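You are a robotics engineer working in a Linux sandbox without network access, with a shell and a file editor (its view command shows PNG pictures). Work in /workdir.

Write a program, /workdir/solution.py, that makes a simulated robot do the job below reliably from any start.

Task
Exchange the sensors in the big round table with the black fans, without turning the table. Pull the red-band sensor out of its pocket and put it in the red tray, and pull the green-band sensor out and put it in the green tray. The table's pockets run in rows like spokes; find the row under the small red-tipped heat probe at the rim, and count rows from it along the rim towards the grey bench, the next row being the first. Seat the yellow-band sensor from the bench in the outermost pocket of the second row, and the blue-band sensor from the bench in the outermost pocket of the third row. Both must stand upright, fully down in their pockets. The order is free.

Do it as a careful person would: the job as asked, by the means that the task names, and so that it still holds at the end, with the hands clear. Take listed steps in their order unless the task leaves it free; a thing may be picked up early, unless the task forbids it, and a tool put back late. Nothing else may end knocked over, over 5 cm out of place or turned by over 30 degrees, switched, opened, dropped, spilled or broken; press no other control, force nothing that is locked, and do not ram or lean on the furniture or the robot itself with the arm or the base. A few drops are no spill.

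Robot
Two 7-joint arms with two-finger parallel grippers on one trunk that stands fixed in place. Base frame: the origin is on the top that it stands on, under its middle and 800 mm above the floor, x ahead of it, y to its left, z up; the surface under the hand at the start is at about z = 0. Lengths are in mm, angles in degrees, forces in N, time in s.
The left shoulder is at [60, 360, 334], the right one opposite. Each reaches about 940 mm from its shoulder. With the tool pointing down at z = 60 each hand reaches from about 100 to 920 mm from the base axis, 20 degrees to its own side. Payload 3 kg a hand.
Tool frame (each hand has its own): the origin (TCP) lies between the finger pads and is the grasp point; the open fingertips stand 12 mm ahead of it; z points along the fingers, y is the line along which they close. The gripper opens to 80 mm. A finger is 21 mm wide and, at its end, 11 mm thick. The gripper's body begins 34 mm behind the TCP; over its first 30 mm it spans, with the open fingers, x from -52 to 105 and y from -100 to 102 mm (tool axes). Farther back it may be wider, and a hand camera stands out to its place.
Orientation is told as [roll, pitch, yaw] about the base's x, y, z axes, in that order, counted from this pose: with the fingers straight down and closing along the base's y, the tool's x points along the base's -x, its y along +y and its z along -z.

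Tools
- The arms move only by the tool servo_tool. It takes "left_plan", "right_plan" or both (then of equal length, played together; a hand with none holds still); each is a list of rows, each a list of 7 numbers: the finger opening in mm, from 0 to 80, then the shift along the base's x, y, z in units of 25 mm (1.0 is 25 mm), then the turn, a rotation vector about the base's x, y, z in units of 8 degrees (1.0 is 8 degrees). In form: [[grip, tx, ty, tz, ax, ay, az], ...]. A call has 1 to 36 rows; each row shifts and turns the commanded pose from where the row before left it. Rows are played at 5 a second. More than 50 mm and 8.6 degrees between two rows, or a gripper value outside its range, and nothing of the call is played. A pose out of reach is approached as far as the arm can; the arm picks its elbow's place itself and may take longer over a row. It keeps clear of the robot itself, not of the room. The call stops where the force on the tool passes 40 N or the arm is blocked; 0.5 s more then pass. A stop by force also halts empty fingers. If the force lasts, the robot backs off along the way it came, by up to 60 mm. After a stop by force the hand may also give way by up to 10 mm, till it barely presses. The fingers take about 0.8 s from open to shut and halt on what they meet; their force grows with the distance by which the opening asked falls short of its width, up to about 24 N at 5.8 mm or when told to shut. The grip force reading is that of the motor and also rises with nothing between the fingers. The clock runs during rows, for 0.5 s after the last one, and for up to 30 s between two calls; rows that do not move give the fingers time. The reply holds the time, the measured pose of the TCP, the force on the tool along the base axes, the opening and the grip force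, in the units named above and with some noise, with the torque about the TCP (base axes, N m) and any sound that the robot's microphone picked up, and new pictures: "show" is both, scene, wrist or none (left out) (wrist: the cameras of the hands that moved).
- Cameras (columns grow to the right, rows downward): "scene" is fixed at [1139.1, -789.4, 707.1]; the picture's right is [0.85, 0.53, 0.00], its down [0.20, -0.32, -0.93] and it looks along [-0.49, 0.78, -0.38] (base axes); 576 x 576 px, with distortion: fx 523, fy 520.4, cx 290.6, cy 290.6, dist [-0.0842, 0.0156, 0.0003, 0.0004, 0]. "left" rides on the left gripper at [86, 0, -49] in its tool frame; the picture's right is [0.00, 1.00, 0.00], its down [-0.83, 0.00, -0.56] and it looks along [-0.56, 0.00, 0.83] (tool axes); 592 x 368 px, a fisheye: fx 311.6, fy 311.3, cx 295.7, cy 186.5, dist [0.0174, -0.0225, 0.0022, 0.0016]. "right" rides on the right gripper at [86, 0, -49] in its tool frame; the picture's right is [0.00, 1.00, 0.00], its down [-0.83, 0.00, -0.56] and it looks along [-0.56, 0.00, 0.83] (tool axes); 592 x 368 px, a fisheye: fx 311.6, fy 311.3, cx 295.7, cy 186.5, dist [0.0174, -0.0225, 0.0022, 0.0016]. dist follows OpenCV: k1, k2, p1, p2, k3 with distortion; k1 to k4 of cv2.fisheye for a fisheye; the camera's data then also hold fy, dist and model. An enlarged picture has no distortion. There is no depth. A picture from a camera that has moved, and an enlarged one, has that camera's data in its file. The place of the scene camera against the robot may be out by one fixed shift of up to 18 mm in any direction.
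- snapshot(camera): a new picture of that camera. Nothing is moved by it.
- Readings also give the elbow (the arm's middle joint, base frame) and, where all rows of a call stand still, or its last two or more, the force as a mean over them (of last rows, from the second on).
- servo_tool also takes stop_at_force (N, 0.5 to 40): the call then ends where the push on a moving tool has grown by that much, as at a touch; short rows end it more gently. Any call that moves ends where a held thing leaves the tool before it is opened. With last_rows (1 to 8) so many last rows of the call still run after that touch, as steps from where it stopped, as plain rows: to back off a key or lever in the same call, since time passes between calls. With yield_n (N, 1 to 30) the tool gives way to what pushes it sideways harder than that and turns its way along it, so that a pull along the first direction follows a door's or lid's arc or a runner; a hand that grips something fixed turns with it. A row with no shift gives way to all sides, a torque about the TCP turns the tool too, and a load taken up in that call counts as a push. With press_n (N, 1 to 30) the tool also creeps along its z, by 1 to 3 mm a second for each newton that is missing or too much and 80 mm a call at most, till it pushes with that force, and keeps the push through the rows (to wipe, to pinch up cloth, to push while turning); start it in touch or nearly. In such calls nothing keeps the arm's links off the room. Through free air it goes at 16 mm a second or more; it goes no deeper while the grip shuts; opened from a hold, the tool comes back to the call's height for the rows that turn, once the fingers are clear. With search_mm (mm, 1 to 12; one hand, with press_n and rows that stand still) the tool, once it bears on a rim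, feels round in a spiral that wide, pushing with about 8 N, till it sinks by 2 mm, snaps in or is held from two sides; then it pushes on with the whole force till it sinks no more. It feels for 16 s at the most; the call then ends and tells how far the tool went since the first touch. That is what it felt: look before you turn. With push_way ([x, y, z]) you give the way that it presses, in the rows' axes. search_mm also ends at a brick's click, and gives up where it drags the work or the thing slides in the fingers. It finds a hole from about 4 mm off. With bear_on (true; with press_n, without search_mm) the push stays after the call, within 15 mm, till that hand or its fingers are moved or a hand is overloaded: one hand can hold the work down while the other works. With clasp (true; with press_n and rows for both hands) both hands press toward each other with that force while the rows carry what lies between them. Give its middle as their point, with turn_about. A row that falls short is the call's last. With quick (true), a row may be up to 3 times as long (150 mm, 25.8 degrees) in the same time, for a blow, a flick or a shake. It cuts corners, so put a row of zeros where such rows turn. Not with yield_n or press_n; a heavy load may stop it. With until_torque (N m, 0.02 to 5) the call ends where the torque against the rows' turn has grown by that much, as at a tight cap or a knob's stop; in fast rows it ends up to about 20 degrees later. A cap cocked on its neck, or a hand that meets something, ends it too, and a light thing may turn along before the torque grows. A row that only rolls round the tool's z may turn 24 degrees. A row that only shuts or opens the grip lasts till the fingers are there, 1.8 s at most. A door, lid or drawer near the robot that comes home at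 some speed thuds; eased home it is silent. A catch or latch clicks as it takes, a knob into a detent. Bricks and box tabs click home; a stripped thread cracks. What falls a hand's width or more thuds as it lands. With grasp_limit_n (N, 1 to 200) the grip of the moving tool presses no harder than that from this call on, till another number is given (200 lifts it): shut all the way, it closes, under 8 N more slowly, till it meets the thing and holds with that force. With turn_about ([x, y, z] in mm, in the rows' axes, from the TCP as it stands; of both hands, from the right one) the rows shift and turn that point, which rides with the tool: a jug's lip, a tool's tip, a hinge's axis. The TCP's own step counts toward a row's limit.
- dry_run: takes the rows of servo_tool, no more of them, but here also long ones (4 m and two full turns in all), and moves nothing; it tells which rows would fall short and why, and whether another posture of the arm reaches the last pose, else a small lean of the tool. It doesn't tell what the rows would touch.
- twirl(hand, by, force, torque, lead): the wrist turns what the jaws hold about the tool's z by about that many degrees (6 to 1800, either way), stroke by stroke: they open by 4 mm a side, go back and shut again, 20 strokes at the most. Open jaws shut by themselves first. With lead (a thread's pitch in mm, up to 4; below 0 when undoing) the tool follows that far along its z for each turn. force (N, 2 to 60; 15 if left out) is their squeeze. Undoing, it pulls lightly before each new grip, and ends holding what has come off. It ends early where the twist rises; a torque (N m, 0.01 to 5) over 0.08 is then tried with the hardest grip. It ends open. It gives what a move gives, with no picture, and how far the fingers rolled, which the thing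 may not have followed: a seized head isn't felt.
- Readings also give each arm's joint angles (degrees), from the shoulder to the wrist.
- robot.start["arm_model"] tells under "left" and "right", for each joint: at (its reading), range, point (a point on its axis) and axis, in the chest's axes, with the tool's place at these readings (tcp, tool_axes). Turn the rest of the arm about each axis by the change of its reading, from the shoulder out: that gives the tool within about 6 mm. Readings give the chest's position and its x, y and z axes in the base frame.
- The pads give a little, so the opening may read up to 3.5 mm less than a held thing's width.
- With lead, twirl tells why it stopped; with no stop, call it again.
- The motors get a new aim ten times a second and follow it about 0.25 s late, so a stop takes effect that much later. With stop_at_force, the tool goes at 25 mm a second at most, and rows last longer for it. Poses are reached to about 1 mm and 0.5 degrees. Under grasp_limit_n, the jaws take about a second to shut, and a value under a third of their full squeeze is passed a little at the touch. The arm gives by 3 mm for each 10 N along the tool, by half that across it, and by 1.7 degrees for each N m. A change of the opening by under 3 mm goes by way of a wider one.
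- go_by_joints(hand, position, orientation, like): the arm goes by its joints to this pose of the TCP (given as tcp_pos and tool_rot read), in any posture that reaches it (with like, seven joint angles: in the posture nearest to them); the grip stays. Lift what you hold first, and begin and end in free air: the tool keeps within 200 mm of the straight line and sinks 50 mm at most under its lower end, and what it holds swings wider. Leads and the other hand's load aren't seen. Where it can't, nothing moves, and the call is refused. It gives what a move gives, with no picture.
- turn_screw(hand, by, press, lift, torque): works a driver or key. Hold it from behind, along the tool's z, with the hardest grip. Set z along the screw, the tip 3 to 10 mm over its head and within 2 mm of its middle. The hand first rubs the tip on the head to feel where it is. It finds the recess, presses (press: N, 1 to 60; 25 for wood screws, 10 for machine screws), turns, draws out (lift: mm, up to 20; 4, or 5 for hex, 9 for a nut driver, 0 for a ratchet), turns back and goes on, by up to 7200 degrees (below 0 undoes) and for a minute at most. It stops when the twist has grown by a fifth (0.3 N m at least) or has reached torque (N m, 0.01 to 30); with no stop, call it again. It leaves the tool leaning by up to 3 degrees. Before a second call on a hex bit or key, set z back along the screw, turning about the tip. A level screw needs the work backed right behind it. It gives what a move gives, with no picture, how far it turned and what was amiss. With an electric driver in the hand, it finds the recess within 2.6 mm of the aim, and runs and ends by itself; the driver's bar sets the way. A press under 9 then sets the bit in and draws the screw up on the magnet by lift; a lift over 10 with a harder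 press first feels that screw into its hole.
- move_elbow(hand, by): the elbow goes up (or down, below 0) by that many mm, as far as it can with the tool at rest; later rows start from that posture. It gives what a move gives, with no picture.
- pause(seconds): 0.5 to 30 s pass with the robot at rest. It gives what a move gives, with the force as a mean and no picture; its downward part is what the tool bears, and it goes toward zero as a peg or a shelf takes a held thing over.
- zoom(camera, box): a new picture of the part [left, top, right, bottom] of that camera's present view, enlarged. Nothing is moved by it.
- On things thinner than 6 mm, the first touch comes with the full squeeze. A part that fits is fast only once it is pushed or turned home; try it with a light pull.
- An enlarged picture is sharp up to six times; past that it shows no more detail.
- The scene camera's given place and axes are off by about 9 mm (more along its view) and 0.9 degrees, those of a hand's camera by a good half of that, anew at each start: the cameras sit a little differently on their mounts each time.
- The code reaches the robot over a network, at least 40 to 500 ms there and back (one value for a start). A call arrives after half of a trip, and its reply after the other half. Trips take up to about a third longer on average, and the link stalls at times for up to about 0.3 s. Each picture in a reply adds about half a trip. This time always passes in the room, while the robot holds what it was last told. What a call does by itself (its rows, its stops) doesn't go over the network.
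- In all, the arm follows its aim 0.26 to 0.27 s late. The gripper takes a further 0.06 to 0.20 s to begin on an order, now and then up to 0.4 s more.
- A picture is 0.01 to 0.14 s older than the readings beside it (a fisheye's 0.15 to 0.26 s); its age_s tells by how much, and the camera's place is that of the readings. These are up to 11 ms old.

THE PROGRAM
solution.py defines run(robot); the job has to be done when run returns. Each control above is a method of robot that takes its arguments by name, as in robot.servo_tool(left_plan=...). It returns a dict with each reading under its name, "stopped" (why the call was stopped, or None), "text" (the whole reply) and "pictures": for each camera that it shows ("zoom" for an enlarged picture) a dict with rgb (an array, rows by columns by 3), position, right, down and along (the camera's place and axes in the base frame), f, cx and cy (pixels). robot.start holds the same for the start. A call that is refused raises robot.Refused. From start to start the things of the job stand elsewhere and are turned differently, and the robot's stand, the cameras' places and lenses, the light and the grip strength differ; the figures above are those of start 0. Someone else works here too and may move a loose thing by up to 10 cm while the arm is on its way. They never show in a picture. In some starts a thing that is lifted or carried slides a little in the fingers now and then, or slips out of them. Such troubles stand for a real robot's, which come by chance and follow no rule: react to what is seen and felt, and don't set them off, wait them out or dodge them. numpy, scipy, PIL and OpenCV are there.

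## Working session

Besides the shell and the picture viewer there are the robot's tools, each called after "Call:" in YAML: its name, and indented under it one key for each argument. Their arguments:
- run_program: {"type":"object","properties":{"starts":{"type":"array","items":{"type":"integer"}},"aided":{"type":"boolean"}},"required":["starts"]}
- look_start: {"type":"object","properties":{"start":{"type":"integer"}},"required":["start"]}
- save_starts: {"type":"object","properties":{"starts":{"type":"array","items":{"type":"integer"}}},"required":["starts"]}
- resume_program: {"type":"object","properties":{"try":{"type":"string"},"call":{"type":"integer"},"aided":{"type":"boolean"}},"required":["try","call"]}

Start 0 reads:
t: 0.0
left_tcp_pos: [392.8, 470.6, 392.4]
left_tool_rot: [0.0, 0.0, 0.0]
left_force: [0.2, 0.2, -0.2]
left_moment: [-0.03, 0.0, 0.0]
left_gripper_width: 80.0
left_grip_force: 0.1
left_joint angles: [-13.5, -37.9, -4.1, 145.0, -2.6, 72.8, -15.9]
left_elbow: [-65.3, 335.6, 633.7]
right_tcp_pos: [568.3, 19.4, 373.3]
right_tool_rot: [0.0, 0.0, 0.0]
right_force: [-0.1, -0.6, -0.3]
right_moment: [-0.01, 0.01, -0.02]
right_gripper_width: 79.8
right_grip_force: 0.1
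right_joint angles: [33.5, 13.8, 3.6, 94.3, -0.9, 71.9, 37.3]
right_elbow: [187.6, -269.8, 621.8]
chest position: [-0.1, 0.1, 334.1]
chest axes: [[1.0, 0.0, 0.0], [0.0, 1.0, 0.0], [0.0, 0.0, 1.0]]
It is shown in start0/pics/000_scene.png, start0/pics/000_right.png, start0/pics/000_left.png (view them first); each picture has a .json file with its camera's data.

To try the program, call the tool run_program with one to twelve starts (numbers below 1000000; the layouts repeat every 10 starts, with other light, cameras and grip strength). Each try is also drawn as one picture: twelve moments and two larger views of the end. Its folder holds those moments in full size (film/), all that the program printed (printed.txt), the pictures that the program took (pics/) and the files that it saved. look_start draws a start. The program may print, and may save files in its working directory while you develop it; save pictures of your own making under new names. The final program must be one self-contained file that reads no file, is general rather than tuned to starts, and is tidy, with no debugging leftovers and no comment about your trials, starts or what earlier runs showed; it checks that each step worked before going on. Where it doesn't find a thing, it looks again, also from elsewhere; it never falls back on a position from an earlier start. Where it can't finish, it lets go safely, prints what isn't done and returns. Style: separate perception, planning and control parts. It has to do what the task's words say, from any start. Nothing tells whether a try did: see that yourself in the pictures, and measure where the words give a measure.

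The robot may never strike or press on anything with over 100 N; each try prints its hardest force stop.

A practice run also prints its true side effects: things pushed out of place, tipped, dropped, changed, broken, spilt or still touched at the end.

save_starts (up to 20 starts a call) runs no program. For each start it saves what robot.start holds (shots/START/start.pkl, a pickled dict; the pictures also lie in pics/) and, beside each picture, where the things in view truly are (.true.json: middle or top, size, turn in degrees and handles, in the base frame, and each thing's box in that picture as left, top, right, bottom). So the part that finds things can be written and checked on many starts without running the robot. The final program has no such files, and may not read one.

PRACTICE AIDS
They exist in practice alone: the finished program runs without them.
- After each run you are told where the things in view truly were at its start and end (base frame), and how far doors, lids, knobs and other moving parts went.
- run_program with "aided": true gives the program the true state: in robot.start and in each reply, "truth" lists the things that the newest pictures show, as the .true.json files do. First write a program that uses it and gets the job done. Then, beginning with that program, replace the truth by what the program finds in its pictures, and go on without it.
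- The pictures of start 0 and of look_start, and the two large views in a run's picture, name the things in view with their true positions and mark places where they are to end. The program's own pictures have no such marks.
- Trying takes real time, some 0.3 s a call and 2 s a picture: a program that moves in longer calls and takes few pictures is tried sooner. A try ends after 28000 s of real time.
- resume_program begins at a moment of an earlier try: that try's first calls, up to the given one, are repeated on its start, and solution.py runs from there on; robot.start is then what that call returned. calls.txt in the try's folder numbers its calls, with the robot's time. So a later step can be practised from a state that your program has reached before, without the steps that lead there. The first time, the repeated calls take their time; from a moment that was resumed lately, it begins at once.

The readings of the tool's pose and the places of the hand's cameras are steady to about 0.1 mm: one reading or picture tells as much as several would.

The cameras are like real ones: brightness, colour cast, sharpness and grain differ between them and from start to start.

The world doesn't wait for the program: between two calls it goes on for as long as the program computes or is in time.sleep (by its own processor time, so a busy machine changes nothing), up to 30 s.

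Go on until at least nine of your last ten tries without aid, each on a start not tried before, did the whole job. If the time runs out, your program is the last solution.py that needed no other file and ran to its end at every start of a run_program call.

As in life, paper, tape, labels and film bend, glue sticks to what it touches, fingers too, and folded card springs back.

```bash
cd /workdir; ls -laR . | head -50; cat start0/pics/*.json
```

```text
.:
total 16
drwxr-xr-x  4 agent agent 4096 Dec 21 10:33 .
drwxr-xr-x 22 root  root  4096 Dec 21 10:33 ..
drwxr-xr-x  2 agent agent 4096 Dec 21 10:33 pics
drwxr-xr-x  3 agent agent 4096 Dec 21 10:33 start0

./pics:
total 8
drwxr-xr-x 2 agent agent 4096 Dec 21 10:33 .
drwxr-xr-x 4 agent agent 4096 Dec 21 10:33 ..

./start0:
total 12
drwxr-xr-x 3 agent agent 4096 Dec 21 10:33 .
drwxr-xr-x 4 agent agent 4096 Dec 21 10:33 ..
drwxr-xr-x 2 agent agent 4096 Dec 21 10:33 pics

./start0/pics:
total 1064
drwxr-xr-x 2 agent agent   4096 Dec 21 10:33 .
drwxr-xr-x 3 agent agent   4096 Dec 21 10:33 ..
-rw-r--r-- 1 agent agent    267 Jan  1  1970 000_left.json
-rw-r--r-- 1 agent agent 301362 Jan  1  1970 000_left.png
-rw-r--r-- 1 agent agent    266 Jan  1  1970 000_right.json
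-rw-r--r-- 1 agent agent 304380 Jan  1  1970 000_right.png
-rw-r--r-- 1 agent agent    272 Jan  1  1970 000_scene.json
-rw-r--r-- 1 agent agent 456690 Jan  1  1970 000_scene.png
{"position": [306.0, 471.2, 441.4], "right": [0.0001, 1.0, -0.0015], "down": [0.827, 0.0007, 0.5623], "along": [0.5623, -0.0012, -0.827], "f": 311.6, "cx": 295.7, "cy": 186.5, "fy": 311.3, "dist": [0.0174, -0.0225, 0.0022, 0.0016], "model": "fisheye", "age_s": 0.184}{"position": [483.8, 19.7, 422.4], "right": [0.0003, 1.0, -0.0014], "down": [0.827, 0.0005, 0.5621], "along": [0.5621, -0.0013, -0.827], "f": 311.6, "cx": 295.7, "cy": 186.5, "fy": 311.3, "dist": [0.0174, -0.0225, 0.0022, 0.0016], "model": "fisheye", "age_s": 0.209}{"position": [1139.1, -789.4, 707.1], "right": [0.8462, 0.5328, 0.0], "down": [0.202, -0.3208, -0.9253], "along": [-0.493, 0.7831, -0.3791], "f": 523.0, "cx": 290.6, "cy": 290.6, "fy": 520.4, "dist": [-0.0842, 0.0156, 0.0003, 0.0004, 0], "model": "radial", "age_s": 0.037}
```

View /workdir/start0/pics/000_scene.png

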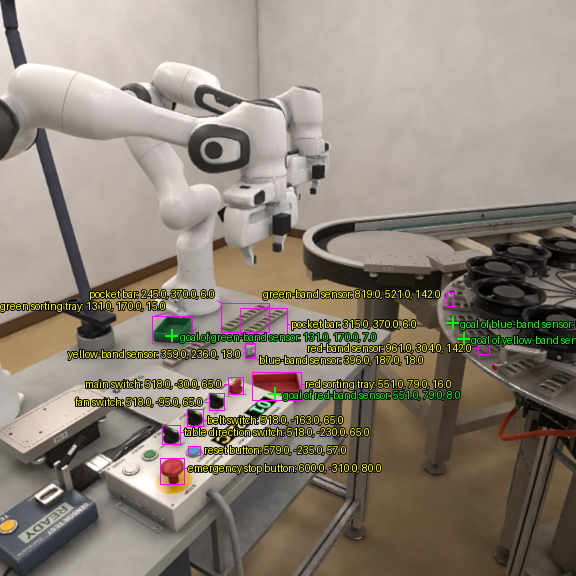

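View /workdir/start0/pics/000_right.png

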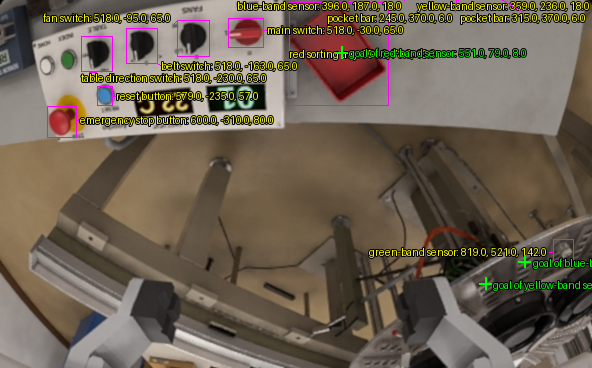

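View /workdir/start0/pics/000_left.png

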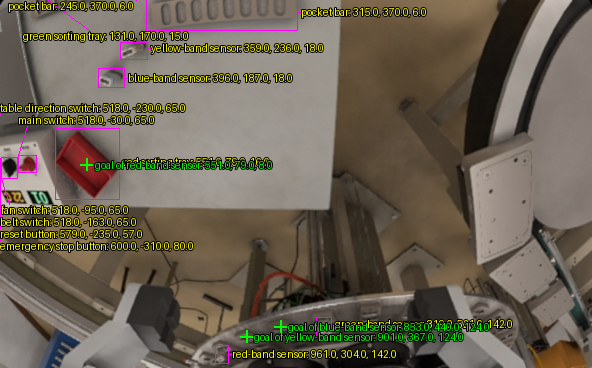

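Call:
save_starts:
  starts: [0,1,2,3,4,5,6,7,8,9,10,11,12,13,14,15,16,17,18,19]

```text
shots/0: start.pkl, pics/000_scene.true.json, pics/000_right.true.json, pics/000_left.true.json
shots/1: start.pkl, pics/000_scene.true.json, pics/000_right.true.json, pics/000_left.true.json
shots/2: start.pkl, pics/000_scene.true.json, pics/000_right.true.json, pics/000_left.true.json
shots/3: start.pkl, pics/000_scene.true.json, pics/000_right.true.json, pics/000_left.true.json
shots/4: start.pkl, pics/000_scene.true.json, pics/000_right.true.json, pics/000_left.true.json
shots/5: start.pkl, pics/000_scene.true.json, pics/000_right.true.json, pics/000_left.true.json
shots/6: start.pkl, pics/000_scene.true.json, pics/000_right.true.json, pics/000_left.true.json
shots/7: start.pkl, pics/000_scene.true.json, pics/000_right.true.json, pics/000_left.true.json
shots/8: start.pkl, pics/000_scene.true.json, pics/000_right.true.json, pics/000_left.true.json
shots/9: start.pkl, pics/000_scene.true.json, pics/000_right.true.json, pics/000_left.true.json
shots/10: start.pkl, pics/000_scene.true.json, pics/000_right.true.json, pics/000_left.true.json
shots/11: start.pkl, pics/000_scene.true.json, pics/000_right.true.json, pics/000_left.true.json
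shots/12: start.pkl, pics/000_scene.true.json, pics/000_right.true.json, pics/000_left.true.json
shots/13: start.pkl, pics/000_scene.true.json, pics/000_right.true.json, pics/000_left.true.json
shots/14: start.pkl, pics/000_scene.true.json, pics/000_right.true.json, pics/000_left.true.json
shots/15: start.pkl, pics/000_scene.true.json, pics/000_right.true.json, pics/000_left.true.json
shots/16: start.pkl, pics/000_scene.true.json, pics/000_right.true.json, pics/000_left.true.json
shots/17: start.pkl, pics/000_scene.true.json, pics/000_right.true.json, pics/000_left.true.json
shots/18: start.pkl, pics/000_scene.true.json, pics/000_right.true.json, pics/000_left.true.json
shots/19: start.pkl, pics/000_scene.true.json, pics/000_right.true.json, pics/000_left.true.json
```

```bash
cd /workdir; ls -R shots | head -40; nproc; free -g; python3 -c "import cv2,scipy,numpy,sys;print(cv2.__version__,scipy.__version__,numpy.__version__,sys.version)"; pip list 2>/dev/null
```

```text
shots:
0
1
10
11
12
13
14
15
16
17
18
19
2
3
4
5
6
7
8
9

shots/0:
pics
start.pkl

shots/0/pics:
000_left.json
000_left.png
000_left.true.json
000_right.json
000_right.png
000_right.true.json
000_scene.json
000_scene.png
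000_scene.true.json

shots/1:
pics
start.pkl
2
               total        used        free      shared  buff/cache   available
Mem:               3           0           3           0           0           3
Swap:              0           0           0
4.12.0 1.16.1 2.3.5 3.13.15 (main, Aug  5 2026, 12:25:43) [GCC 15.3.0]
```

```bash
cd /workdir; cat shots/0/pics/000_scene.true.json; echo; echo; cat shots/0/pics/000_left.true.json; echo; python3 -c "
import pickle
s=pickle.load(open('shots/0/start.pkl','rb'))
for k,v in s.items():
    if k=='pictures':
        for c,p in v.items(): print(c,{a:(b if a!='rgb' else b.shape) for a,b in p.items()})
    else: print(k,repr(v))
"
```

```text
{"time_s": 0.0, "things": [{"name": "red-band sensor", "centre": [961.0, 304.0, 142.0], "size": [28.0, 11.0, 36.0], "yaw": -41.0, "tilt": 0, "foot_top_z": [124.0, 160.0], "box": [478, 337, 489, 354]}, {"name": "red sorting tray", "centre": [551.0, 79.0, 16.0], "size": [110.0, 80.0, 30.0], "yaw": 38.0, "tilt": 1, "foot_top_z": [0.0, 32.0], "box": [252, 372, 301, 400]}, {"name": "green-band sensor", "centre": [819.0, 521.0, 142.0], "size": [28.0, 11.0, 36.0], "yaw": -70.0, "tilt": 0, "foot_top_z": [124.0, 160.0], "box": [447, 292, 453, 306]}, {"name": "green sorting tray", "centre": [131.0, 170.0, 15.0], "size": [110.0, 80.0, 30.0], "yaw": -67.0, "tilt": 0, "foot_top_z": [0.0, 30.0], "box": [152, 316, 192, 343]}, {"name": "yellow-band sensor", "centre": [359.0, 236.0, 18.0], "size": [28.0, 11.0, 36.0], "yaw": -78.0, "tilt": 0, "foot_top_z": [0.0, 36.0], "box": [247, 332, 253, 344]}, {"name": "fifth outer pocket", "top": [901.0, 367.0, 124.0], "size": [14.0, 31.0], "yaw": -142.0}, {"name": "blue-band sensor", "centre": [396.0, 187.0, 18.0], "size": [28.0, 11.0, 36.0], "yaw": 65.0, "tilt": 0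, "foot_top_z": [0.0, 36.0], "box": [245, 343, 255, 358]}, {"name": "fourth outer pocket", "top": [853.0, 440.0, 124.0], "size": [14.0, 31.0], "yaw": -152.0}, {"name": "main switch", "centre": [518.0, -30.0, 65.0], "handles": [[518.0, -30.0, 72.0]], "moves": "turns", "axis": [0.0, 0.0, -1.0], "pivot": [518.0, -30.0, 55.0], "now": 90.0, "shut_open": [0.0, 90.0], "box": [228, 377, 243, 394]}, {"name": "fan switch", "centre": [518.0, -95.0, 65.0], "handles": [[518.0, -95.0, 72.0]], "moves": "turns", "axis": [0.0, 0.0, -1.0], "pivot": [518.0, -95.0, 55.0], "now": 0.0, "shut_open": [0.0, 120.0], "box": [209, 393, 224, 410]}, {"name": "belt switch", "centre": [518.0, -163.0, 65.0], "handles": [[518.0, -163.0, 72.0]], "moves": "turns", "axis": [0.0, 0.0, -1.0], "pivot": [518.0, -163.0, 55.0], "now": 0.0, "shut_open": [-50.0, 50.0], "box": [187, 409, 203, 426]}, {"name": "table direction switch", "centre": [518.0, -230.0, 65.0], "handles": [[518.0, -230.0, 72.0]], "moves": "turns", "axis": [0.0, 0.0, -1.0], "pivot": [518.0, -230.0, 55.0], "now": 0.0, "shut_open": [0.0, 90.0], "box": [162, 425, 180, 444]}, {"name": "reset button", "centre": [579.0, -235.0, 57.0], "handles": [[579.0, -235.0, 61.0]], "moves": "slides", "axis": [0.0, 0.0, -1.0], "now": -0.0, "shut_open": [0.0, 4.0], "box": [188, 446, 200, 455]}, {"name": "pocket bar", "centre": [315.0, 370.0, 6.0], "size": [200.0, 37.0, 12.0], "yaw": -90.0, "tilt": 0, "foot_top_z": [0.0, 12.0], "box": [240, 308, 287, 338]}, {"name": "pocket bar", "centre": [245.0, 370.0, 6.0], "size": [200.0, 37.0, 12.0], "yaw": -90.0, "tilt": 0, "foot_top_z": [0.0, 12.0], "box": [221, 303, 269, 332]}, {"name": "emergency stop button", "centre": [600.0, -310.0, 80.0], "handles": [[600.0, -310.0, 87.0]], "moves": "slides", "axis": [0.0, 0.0, -1.0], "now":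 0.0, "shut_open": [0.0, 8.0], "box": [160, 458, 184, 484]}]}

{"time_s": 0.0, "things": [{"name": "red-band sensor", "centre": [961.0, 304.0, 142.0], "size": [28.0, 11.0, 36.0], "yaw": -41.0, "tilt": 0, "foot_top_z": [124.0, 160.0], "box": [215, 345, 228, 363]}, {"name": "red sorting tray", "centre": [551.0, 79.0, 16.0], "size": [110.0, 80.0, 30.0], "yaw": 38.0, "tilt": 1, "foot_top_z": [0.0, 32.0], "box": [55, 128, 119, 199]}, {"name": "green-band sensor", "centre": [819.0, 521.0, 142.0], "size": [28.0, 11.0, 36.0], "yaw": -70.0, "tilt": 0, "foot_top_z": [124.0, 160.0], "box": [316, 317, 331, 336]}, {"name": "green sorting tray", "centre": [131.0, 170.0, 15.0], "size": [110.0, 80.0, 30.0], "yaw": -67.0, "tilt": 0, "foot_top_z": [0.0, 30.0], "box": [23, -140, 156, -18]}, {"name": "yellow-band sensor", "centre": [359.0, 236.0, 18.0], "size": [28.0, 11.0, 36.0], "yaw": -78.0, "tilt": 0, "foot_top_z": [0.0, 36.0], "box": [120, 42, 147, 59]}, {"name": "fifth outer pocket", "top": [901.0, 367.0, 124.0], "size": [14.0, 31.0], "yaw": -142.0}, {"name": "blue-band sensor", "centre": [396.0, 187.0, 18.0], "size": [28.0, 11.0, 36.0], "yaw": 65.0, "tilt": 0, "foot_top_z": [0.0, 36.0], "box": [98, 68, 124, 87]}, {"name": "fourth outer pocket", "top": [853.0, 440.0, 124.0], "size": [14.0, 31.0], "yaw": -152.0}, {"name": "main switch", "centre": [518.0, -30.0, 65.0], "handles": [[518.0, -30.0, 72.0]], "moves": "turns", "axis": [0.0, 0.0, -1.0], "pivot": [518.0, -30.0, 55.0], "now": 90.0, "shut_open": [0.0, 90.0], "box": [18, 155, 36, 172]}, {"name": "fan switch", "centre": [518.0, -95.0, 65.0], "handles": [[518.0, -95.0, 72.0]], "moves": "turns", "axis": [0.0, 0.0, -1.0], "pivot": [518.0, -95.0, 55.0], "now": 0.0, "shut_open": [0.0, 120.0], "box": [1, 157, 17, 178]}, {"name": "belt switch",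 "centre": [518.0, -163.0, 65.0], "handles": [[518.0, -163.0, 72.0]], "moves": "turns", "axis": [0.0, 0.0, -1.0], "pivot": [518.0, -163.0, 55.0], "now": 0.0, "shut_open": [-50.0, 50.0], "box": [-15, 158, 0, 178]}, {"name": "table direction switch", "centre": [518.0, -230.0, 65.0], "handles": [[518.0, -230.0, 72.0]], "moves": "turns", "axis": [0.0, 0.0, -1.0], "pivot": [518.0, -230.0, 55.0], "now": 0.0, "shut_open": [0.0, 90.0], "box": [-28, 160, -14, 179]}, {"name": "reset button", "centre": [579.0, -235.0, 57.0], "handles": [[579.0, -235.0, 61.0]], "moves": "slides", "axis": [0.0, 0.0, -1.0], "now": -0.0, "shut_open": [0.0, 4.0], "box": [-13, 186, -7, 194]}, {"name": "pocket bar", "centre": [315.0, 370.0, 6.0], "size": [200.0, 37.0, 12.0], "yaw": -90.0, "tilt": 0, "foot_top_z": [0.0, 12.0], "box": [146, -9, 297, 30]}, {"name": "pocket bar", "centre": [245.0, 370.0, 6.0], "size": [200.0, 37.0, 12.0], "yaw": -90.0, "tilt": 0, "foot_top_z": [0.0, 12.0], "box": [140, -60, 297, -16]}, {"name": "emergency stop button", "centre": [600.0, -310.0, 80.0], "handles": [[600.0, -310.0, 87.0]], "moves": "slides", "axis": [0.0, 0.0, -1.0], "now": 0.0, "shut_open": [0.0, 8.0], "box": [-32, 192, -17, 210]}]}
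stopped None
text 't: 0.0\nleft_tcp_pos: [392.8, 470.6, 392.4]\nleft_tool_rot: [0.0, 0.0, 0.0]\nleft_force: [0.2, 0.2, -0.2]\nleft_moment: [-0.03, 0.0, 0.0]\nleft_gripper_width: 80.0\nleft_grip_force: 0.1\nleft_joint angles: [-13.5, -37.9, -4.1, 145.0, -2.6, 72.8, -15.9]\nleft_elbow: [-65.3, 335.6, 633.7]\nright_tcp_pos: [568.3, 19.4, 373.3]\nright_tool_rot: [0.0, 0.0, 0.0]\nright_force: [-0.1, -0.6, -0.3]\nright_moment: [-0.01, 0.01, -0.02]\nright_gripper_width: 79.8\nright_grip_force: 0.1\nright_joint angles: [33.5, 13.8, 3.6, 94.3, -0.9, 71.9, 37.3]\nright_elbow: [187.6, -269.8, 621.8]\nchest position: [-0.1, 0.1, 334.1]\nchest axes: [[1.0, 0.0, 0.0], [0.0, 1.0, 0.0], [0.0, 0.0, 1.0]]'
t 0.0
left_tcp_pos [392.8, 470.6, 392.4]
left_tool_rot [0.0, 0.0, 0.0]
left_force [0.2, 0.2, -0.2]
left_moment [-0.03, 0.0, 0.0]
left_gripper_width 80.0
left_grip_force 0.1
left_joint angles [-13.5, -37.9, -4.1, 145.0, -2.6, 72.8, -15.9]
left_elbow [-65.3, 335.6, 633.7]
right_tcp_pos [568.3, 19.4, 373.3]
right_tool_rot [0.0, 0.0, 0.0]
right_force [-0.1, -0.6, -0.3]
right_moment [-0.01, 0.01, -0.02]
right_gripper_width 79.8
right_grip_force 0.1
right_joint angles [33.5, 13.8, 3.6, 94.3, -0.9, 71.9, 37.3]
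right_elbow [187.6, -269.8, 621.8]
chest position [-0.1, 0.1, 334.1]
chest axes [[1.0, 0.0, 0.0], [0.0, 1.0, 0.0], [0.0, 0.0, 1.0]]
scene {'position': array([1139.1, -789.4,  707.1]), 'right': array([0.8462, 0.5328, 0.    ]), 'down': array([ 0.202 , -0.3208, -0.9253]), 'along': array([-0.493 ,  0.7831, -0.3791]), 'f': 523.0, 'cx': 290.6, 'cy': 290.6, 'fy': 520.4, 'dist': array([-0.0842,  0.0156,  0.0003,  0.0004,  0.    ]), 'model': 'radial', 'age_s': 0.037, 'rgb': (576, 576, 3)}
right {'position': array([483.8,  19.7, 422.4]), 'right': array([ 3.0e-04,  1.0e+00, -1.4e-03]), 'down': array([8.270e-01, 5.000e-04, 5.621e-01]), 'along': array([ 0.5621, -0.0013, -0.827 ]), 'f': 311.6, 'cx': 295.7, 'cy': 186.5, 'fy': 311.3, 'dist': array([ 0.0174, -0.0225,  0.0022,  0.0016]), 'model': 'fisheye', 'age_s': 0.209, 'rgb': (368, 592, 3)}
left {'position': array([306. , 471.2, 441.4]), 'right': array([ 1.0e-04,  1.0e+00, -1.5e-03]), 'down': array([8.270e-01, 7.000e-04, 5.623e-01]), 'along': array([ 0.5623, -0.0012, -0.827 ]), 'f': 311.6, 'cx': 295.7, 'cy': 186.5, 'fy': 311.3, 'dist': array([ 0.0174, -0.0225,  0.0022,  0.0016]), 'model': 'fisheye', 'age_s': 0.184, 'rgb': (368, 592, 3)}
arm_model {'left': {'at': [-13.46, -37.91, -4.09, 145.03, -2.62, 72.83, -15.91], 'range': [[-164.0, 164.0], [-99.0, 99.0], [-164.0, 164.0], [6.0, 174.0], [-164.0, 164.0], [-33.0, 179.0], [-209.0, 119.0]], 'point': [[60.0, 360.0, 0.0], [60.0, 360.0, 0.0], [-128.8, 314.8, 249.4], [-67.0, 335.6, 299.9], [308.1, 446.5, 265.2], [308.1, 446.5, 265.2], [392.8, 470.6, 158.2]], 'axis': [[0.0, 0.0, -1.0], [-0.2328, 0.9725, 0.0], [0.5975, 0.143, -0.789], [-0.2869, 0.957, -0.0438], [-0.9188, -0.2619, 0.2953], [-0.2742, 0.9617, 0.0], [0.0001, 0.0001, 1.0]], 'slides': [False, False, False, False, False, False, False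], 'tcp': [392.8, 470.6, 58.2], 'tool_axes': [[-1.0, -0.0001, 0.0001], [-0.0001, 1.0, -0.0001], [-0.0001, -0.0001, -1.0]]}, 'right': {'at': [33.54, 13.83, 3.6, 94.27, -0.9, 71.93, 37.31], 'range': [[-164.0, 164.0], [-99.0, 99.0], [-164.0, 164.0], [6.0, 174.0], [-164.0, 164.0], [-33.0, 179.0], [-209.0, 119.0]], 'point': [[60.0, -360.0, 0.0], [60.0, -360.0, 0.0], [122.9, -318.3, 306.9], [186.7, -269.8, 287.2], [498.2, -34.0, 246.6], [498.2, -34.0, 246.6], [568.2, 19.4, 139.6]], 'axis': [[0.0, 0.0, 1.0], [-0.5525, 0.8335, 0.0], [0.1992, 0.132, 0.971], [-0.6023, 0.7981, 0.015], [0.7561, 0.5764, -0.3101], [-0.6062, 0.7953, 0.0001], [0.0, 0.0001, -1.0]], 'slides': [False, False, False, False, False, False, False], 'tcp': [568.2, 19.4, 39.6], 'tool_axes': [[-1.0, 0.0, 0.0], [0.0, 1.0, 0.0001], [0.0, 0.0001, -1.0]]}}
```

```bash
cd /workdir; mkdir -p dev; cat > dev/sheet.py <<'E'
import sys,cv2,numpy as np
def sheet(files,out,cols,scale=1):
    ims=[cv2.imread(f) if isinstance(f,str) else f for f in files]
    ims=[cv2.resize(i,None,fx=scale,fy=scale,interpolation=cv2.INTER_AREA if scale<1 else cv2.INTER_CUBIC) for i in ims]
    h=max(i.shape[0] for i in ims);w=max(i.shape[1] for i in ims)
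    rows=(len(ims)+cols-1)//cols
    S=np.zeros((rows*h,cols*w,3),np.uint8)
    for k,i in enumerate(ims):
        r,c=divmod(k,cols);S[r*h:r*h+i.shape[0],c*w:c*w+i.shape[1]]=i
    cv2.imwrite(out,S)
if __name__=='__main__':
    sheet(sys.argv[4:],sys.argv[1],int(sys.argv[2]),float(sys.argv[3]))
E
python3 dev/sheet.py dev/a.png 3 1 shots/{0,1,2,3,4,5}/pics/000_scene.png; python3 dev/sheet.py dev/b.png 3 1 shots/{0,1,2,3,4,5,6,7,8,9,10,11}/pics/000_left.png
```

```text
(no output)
```

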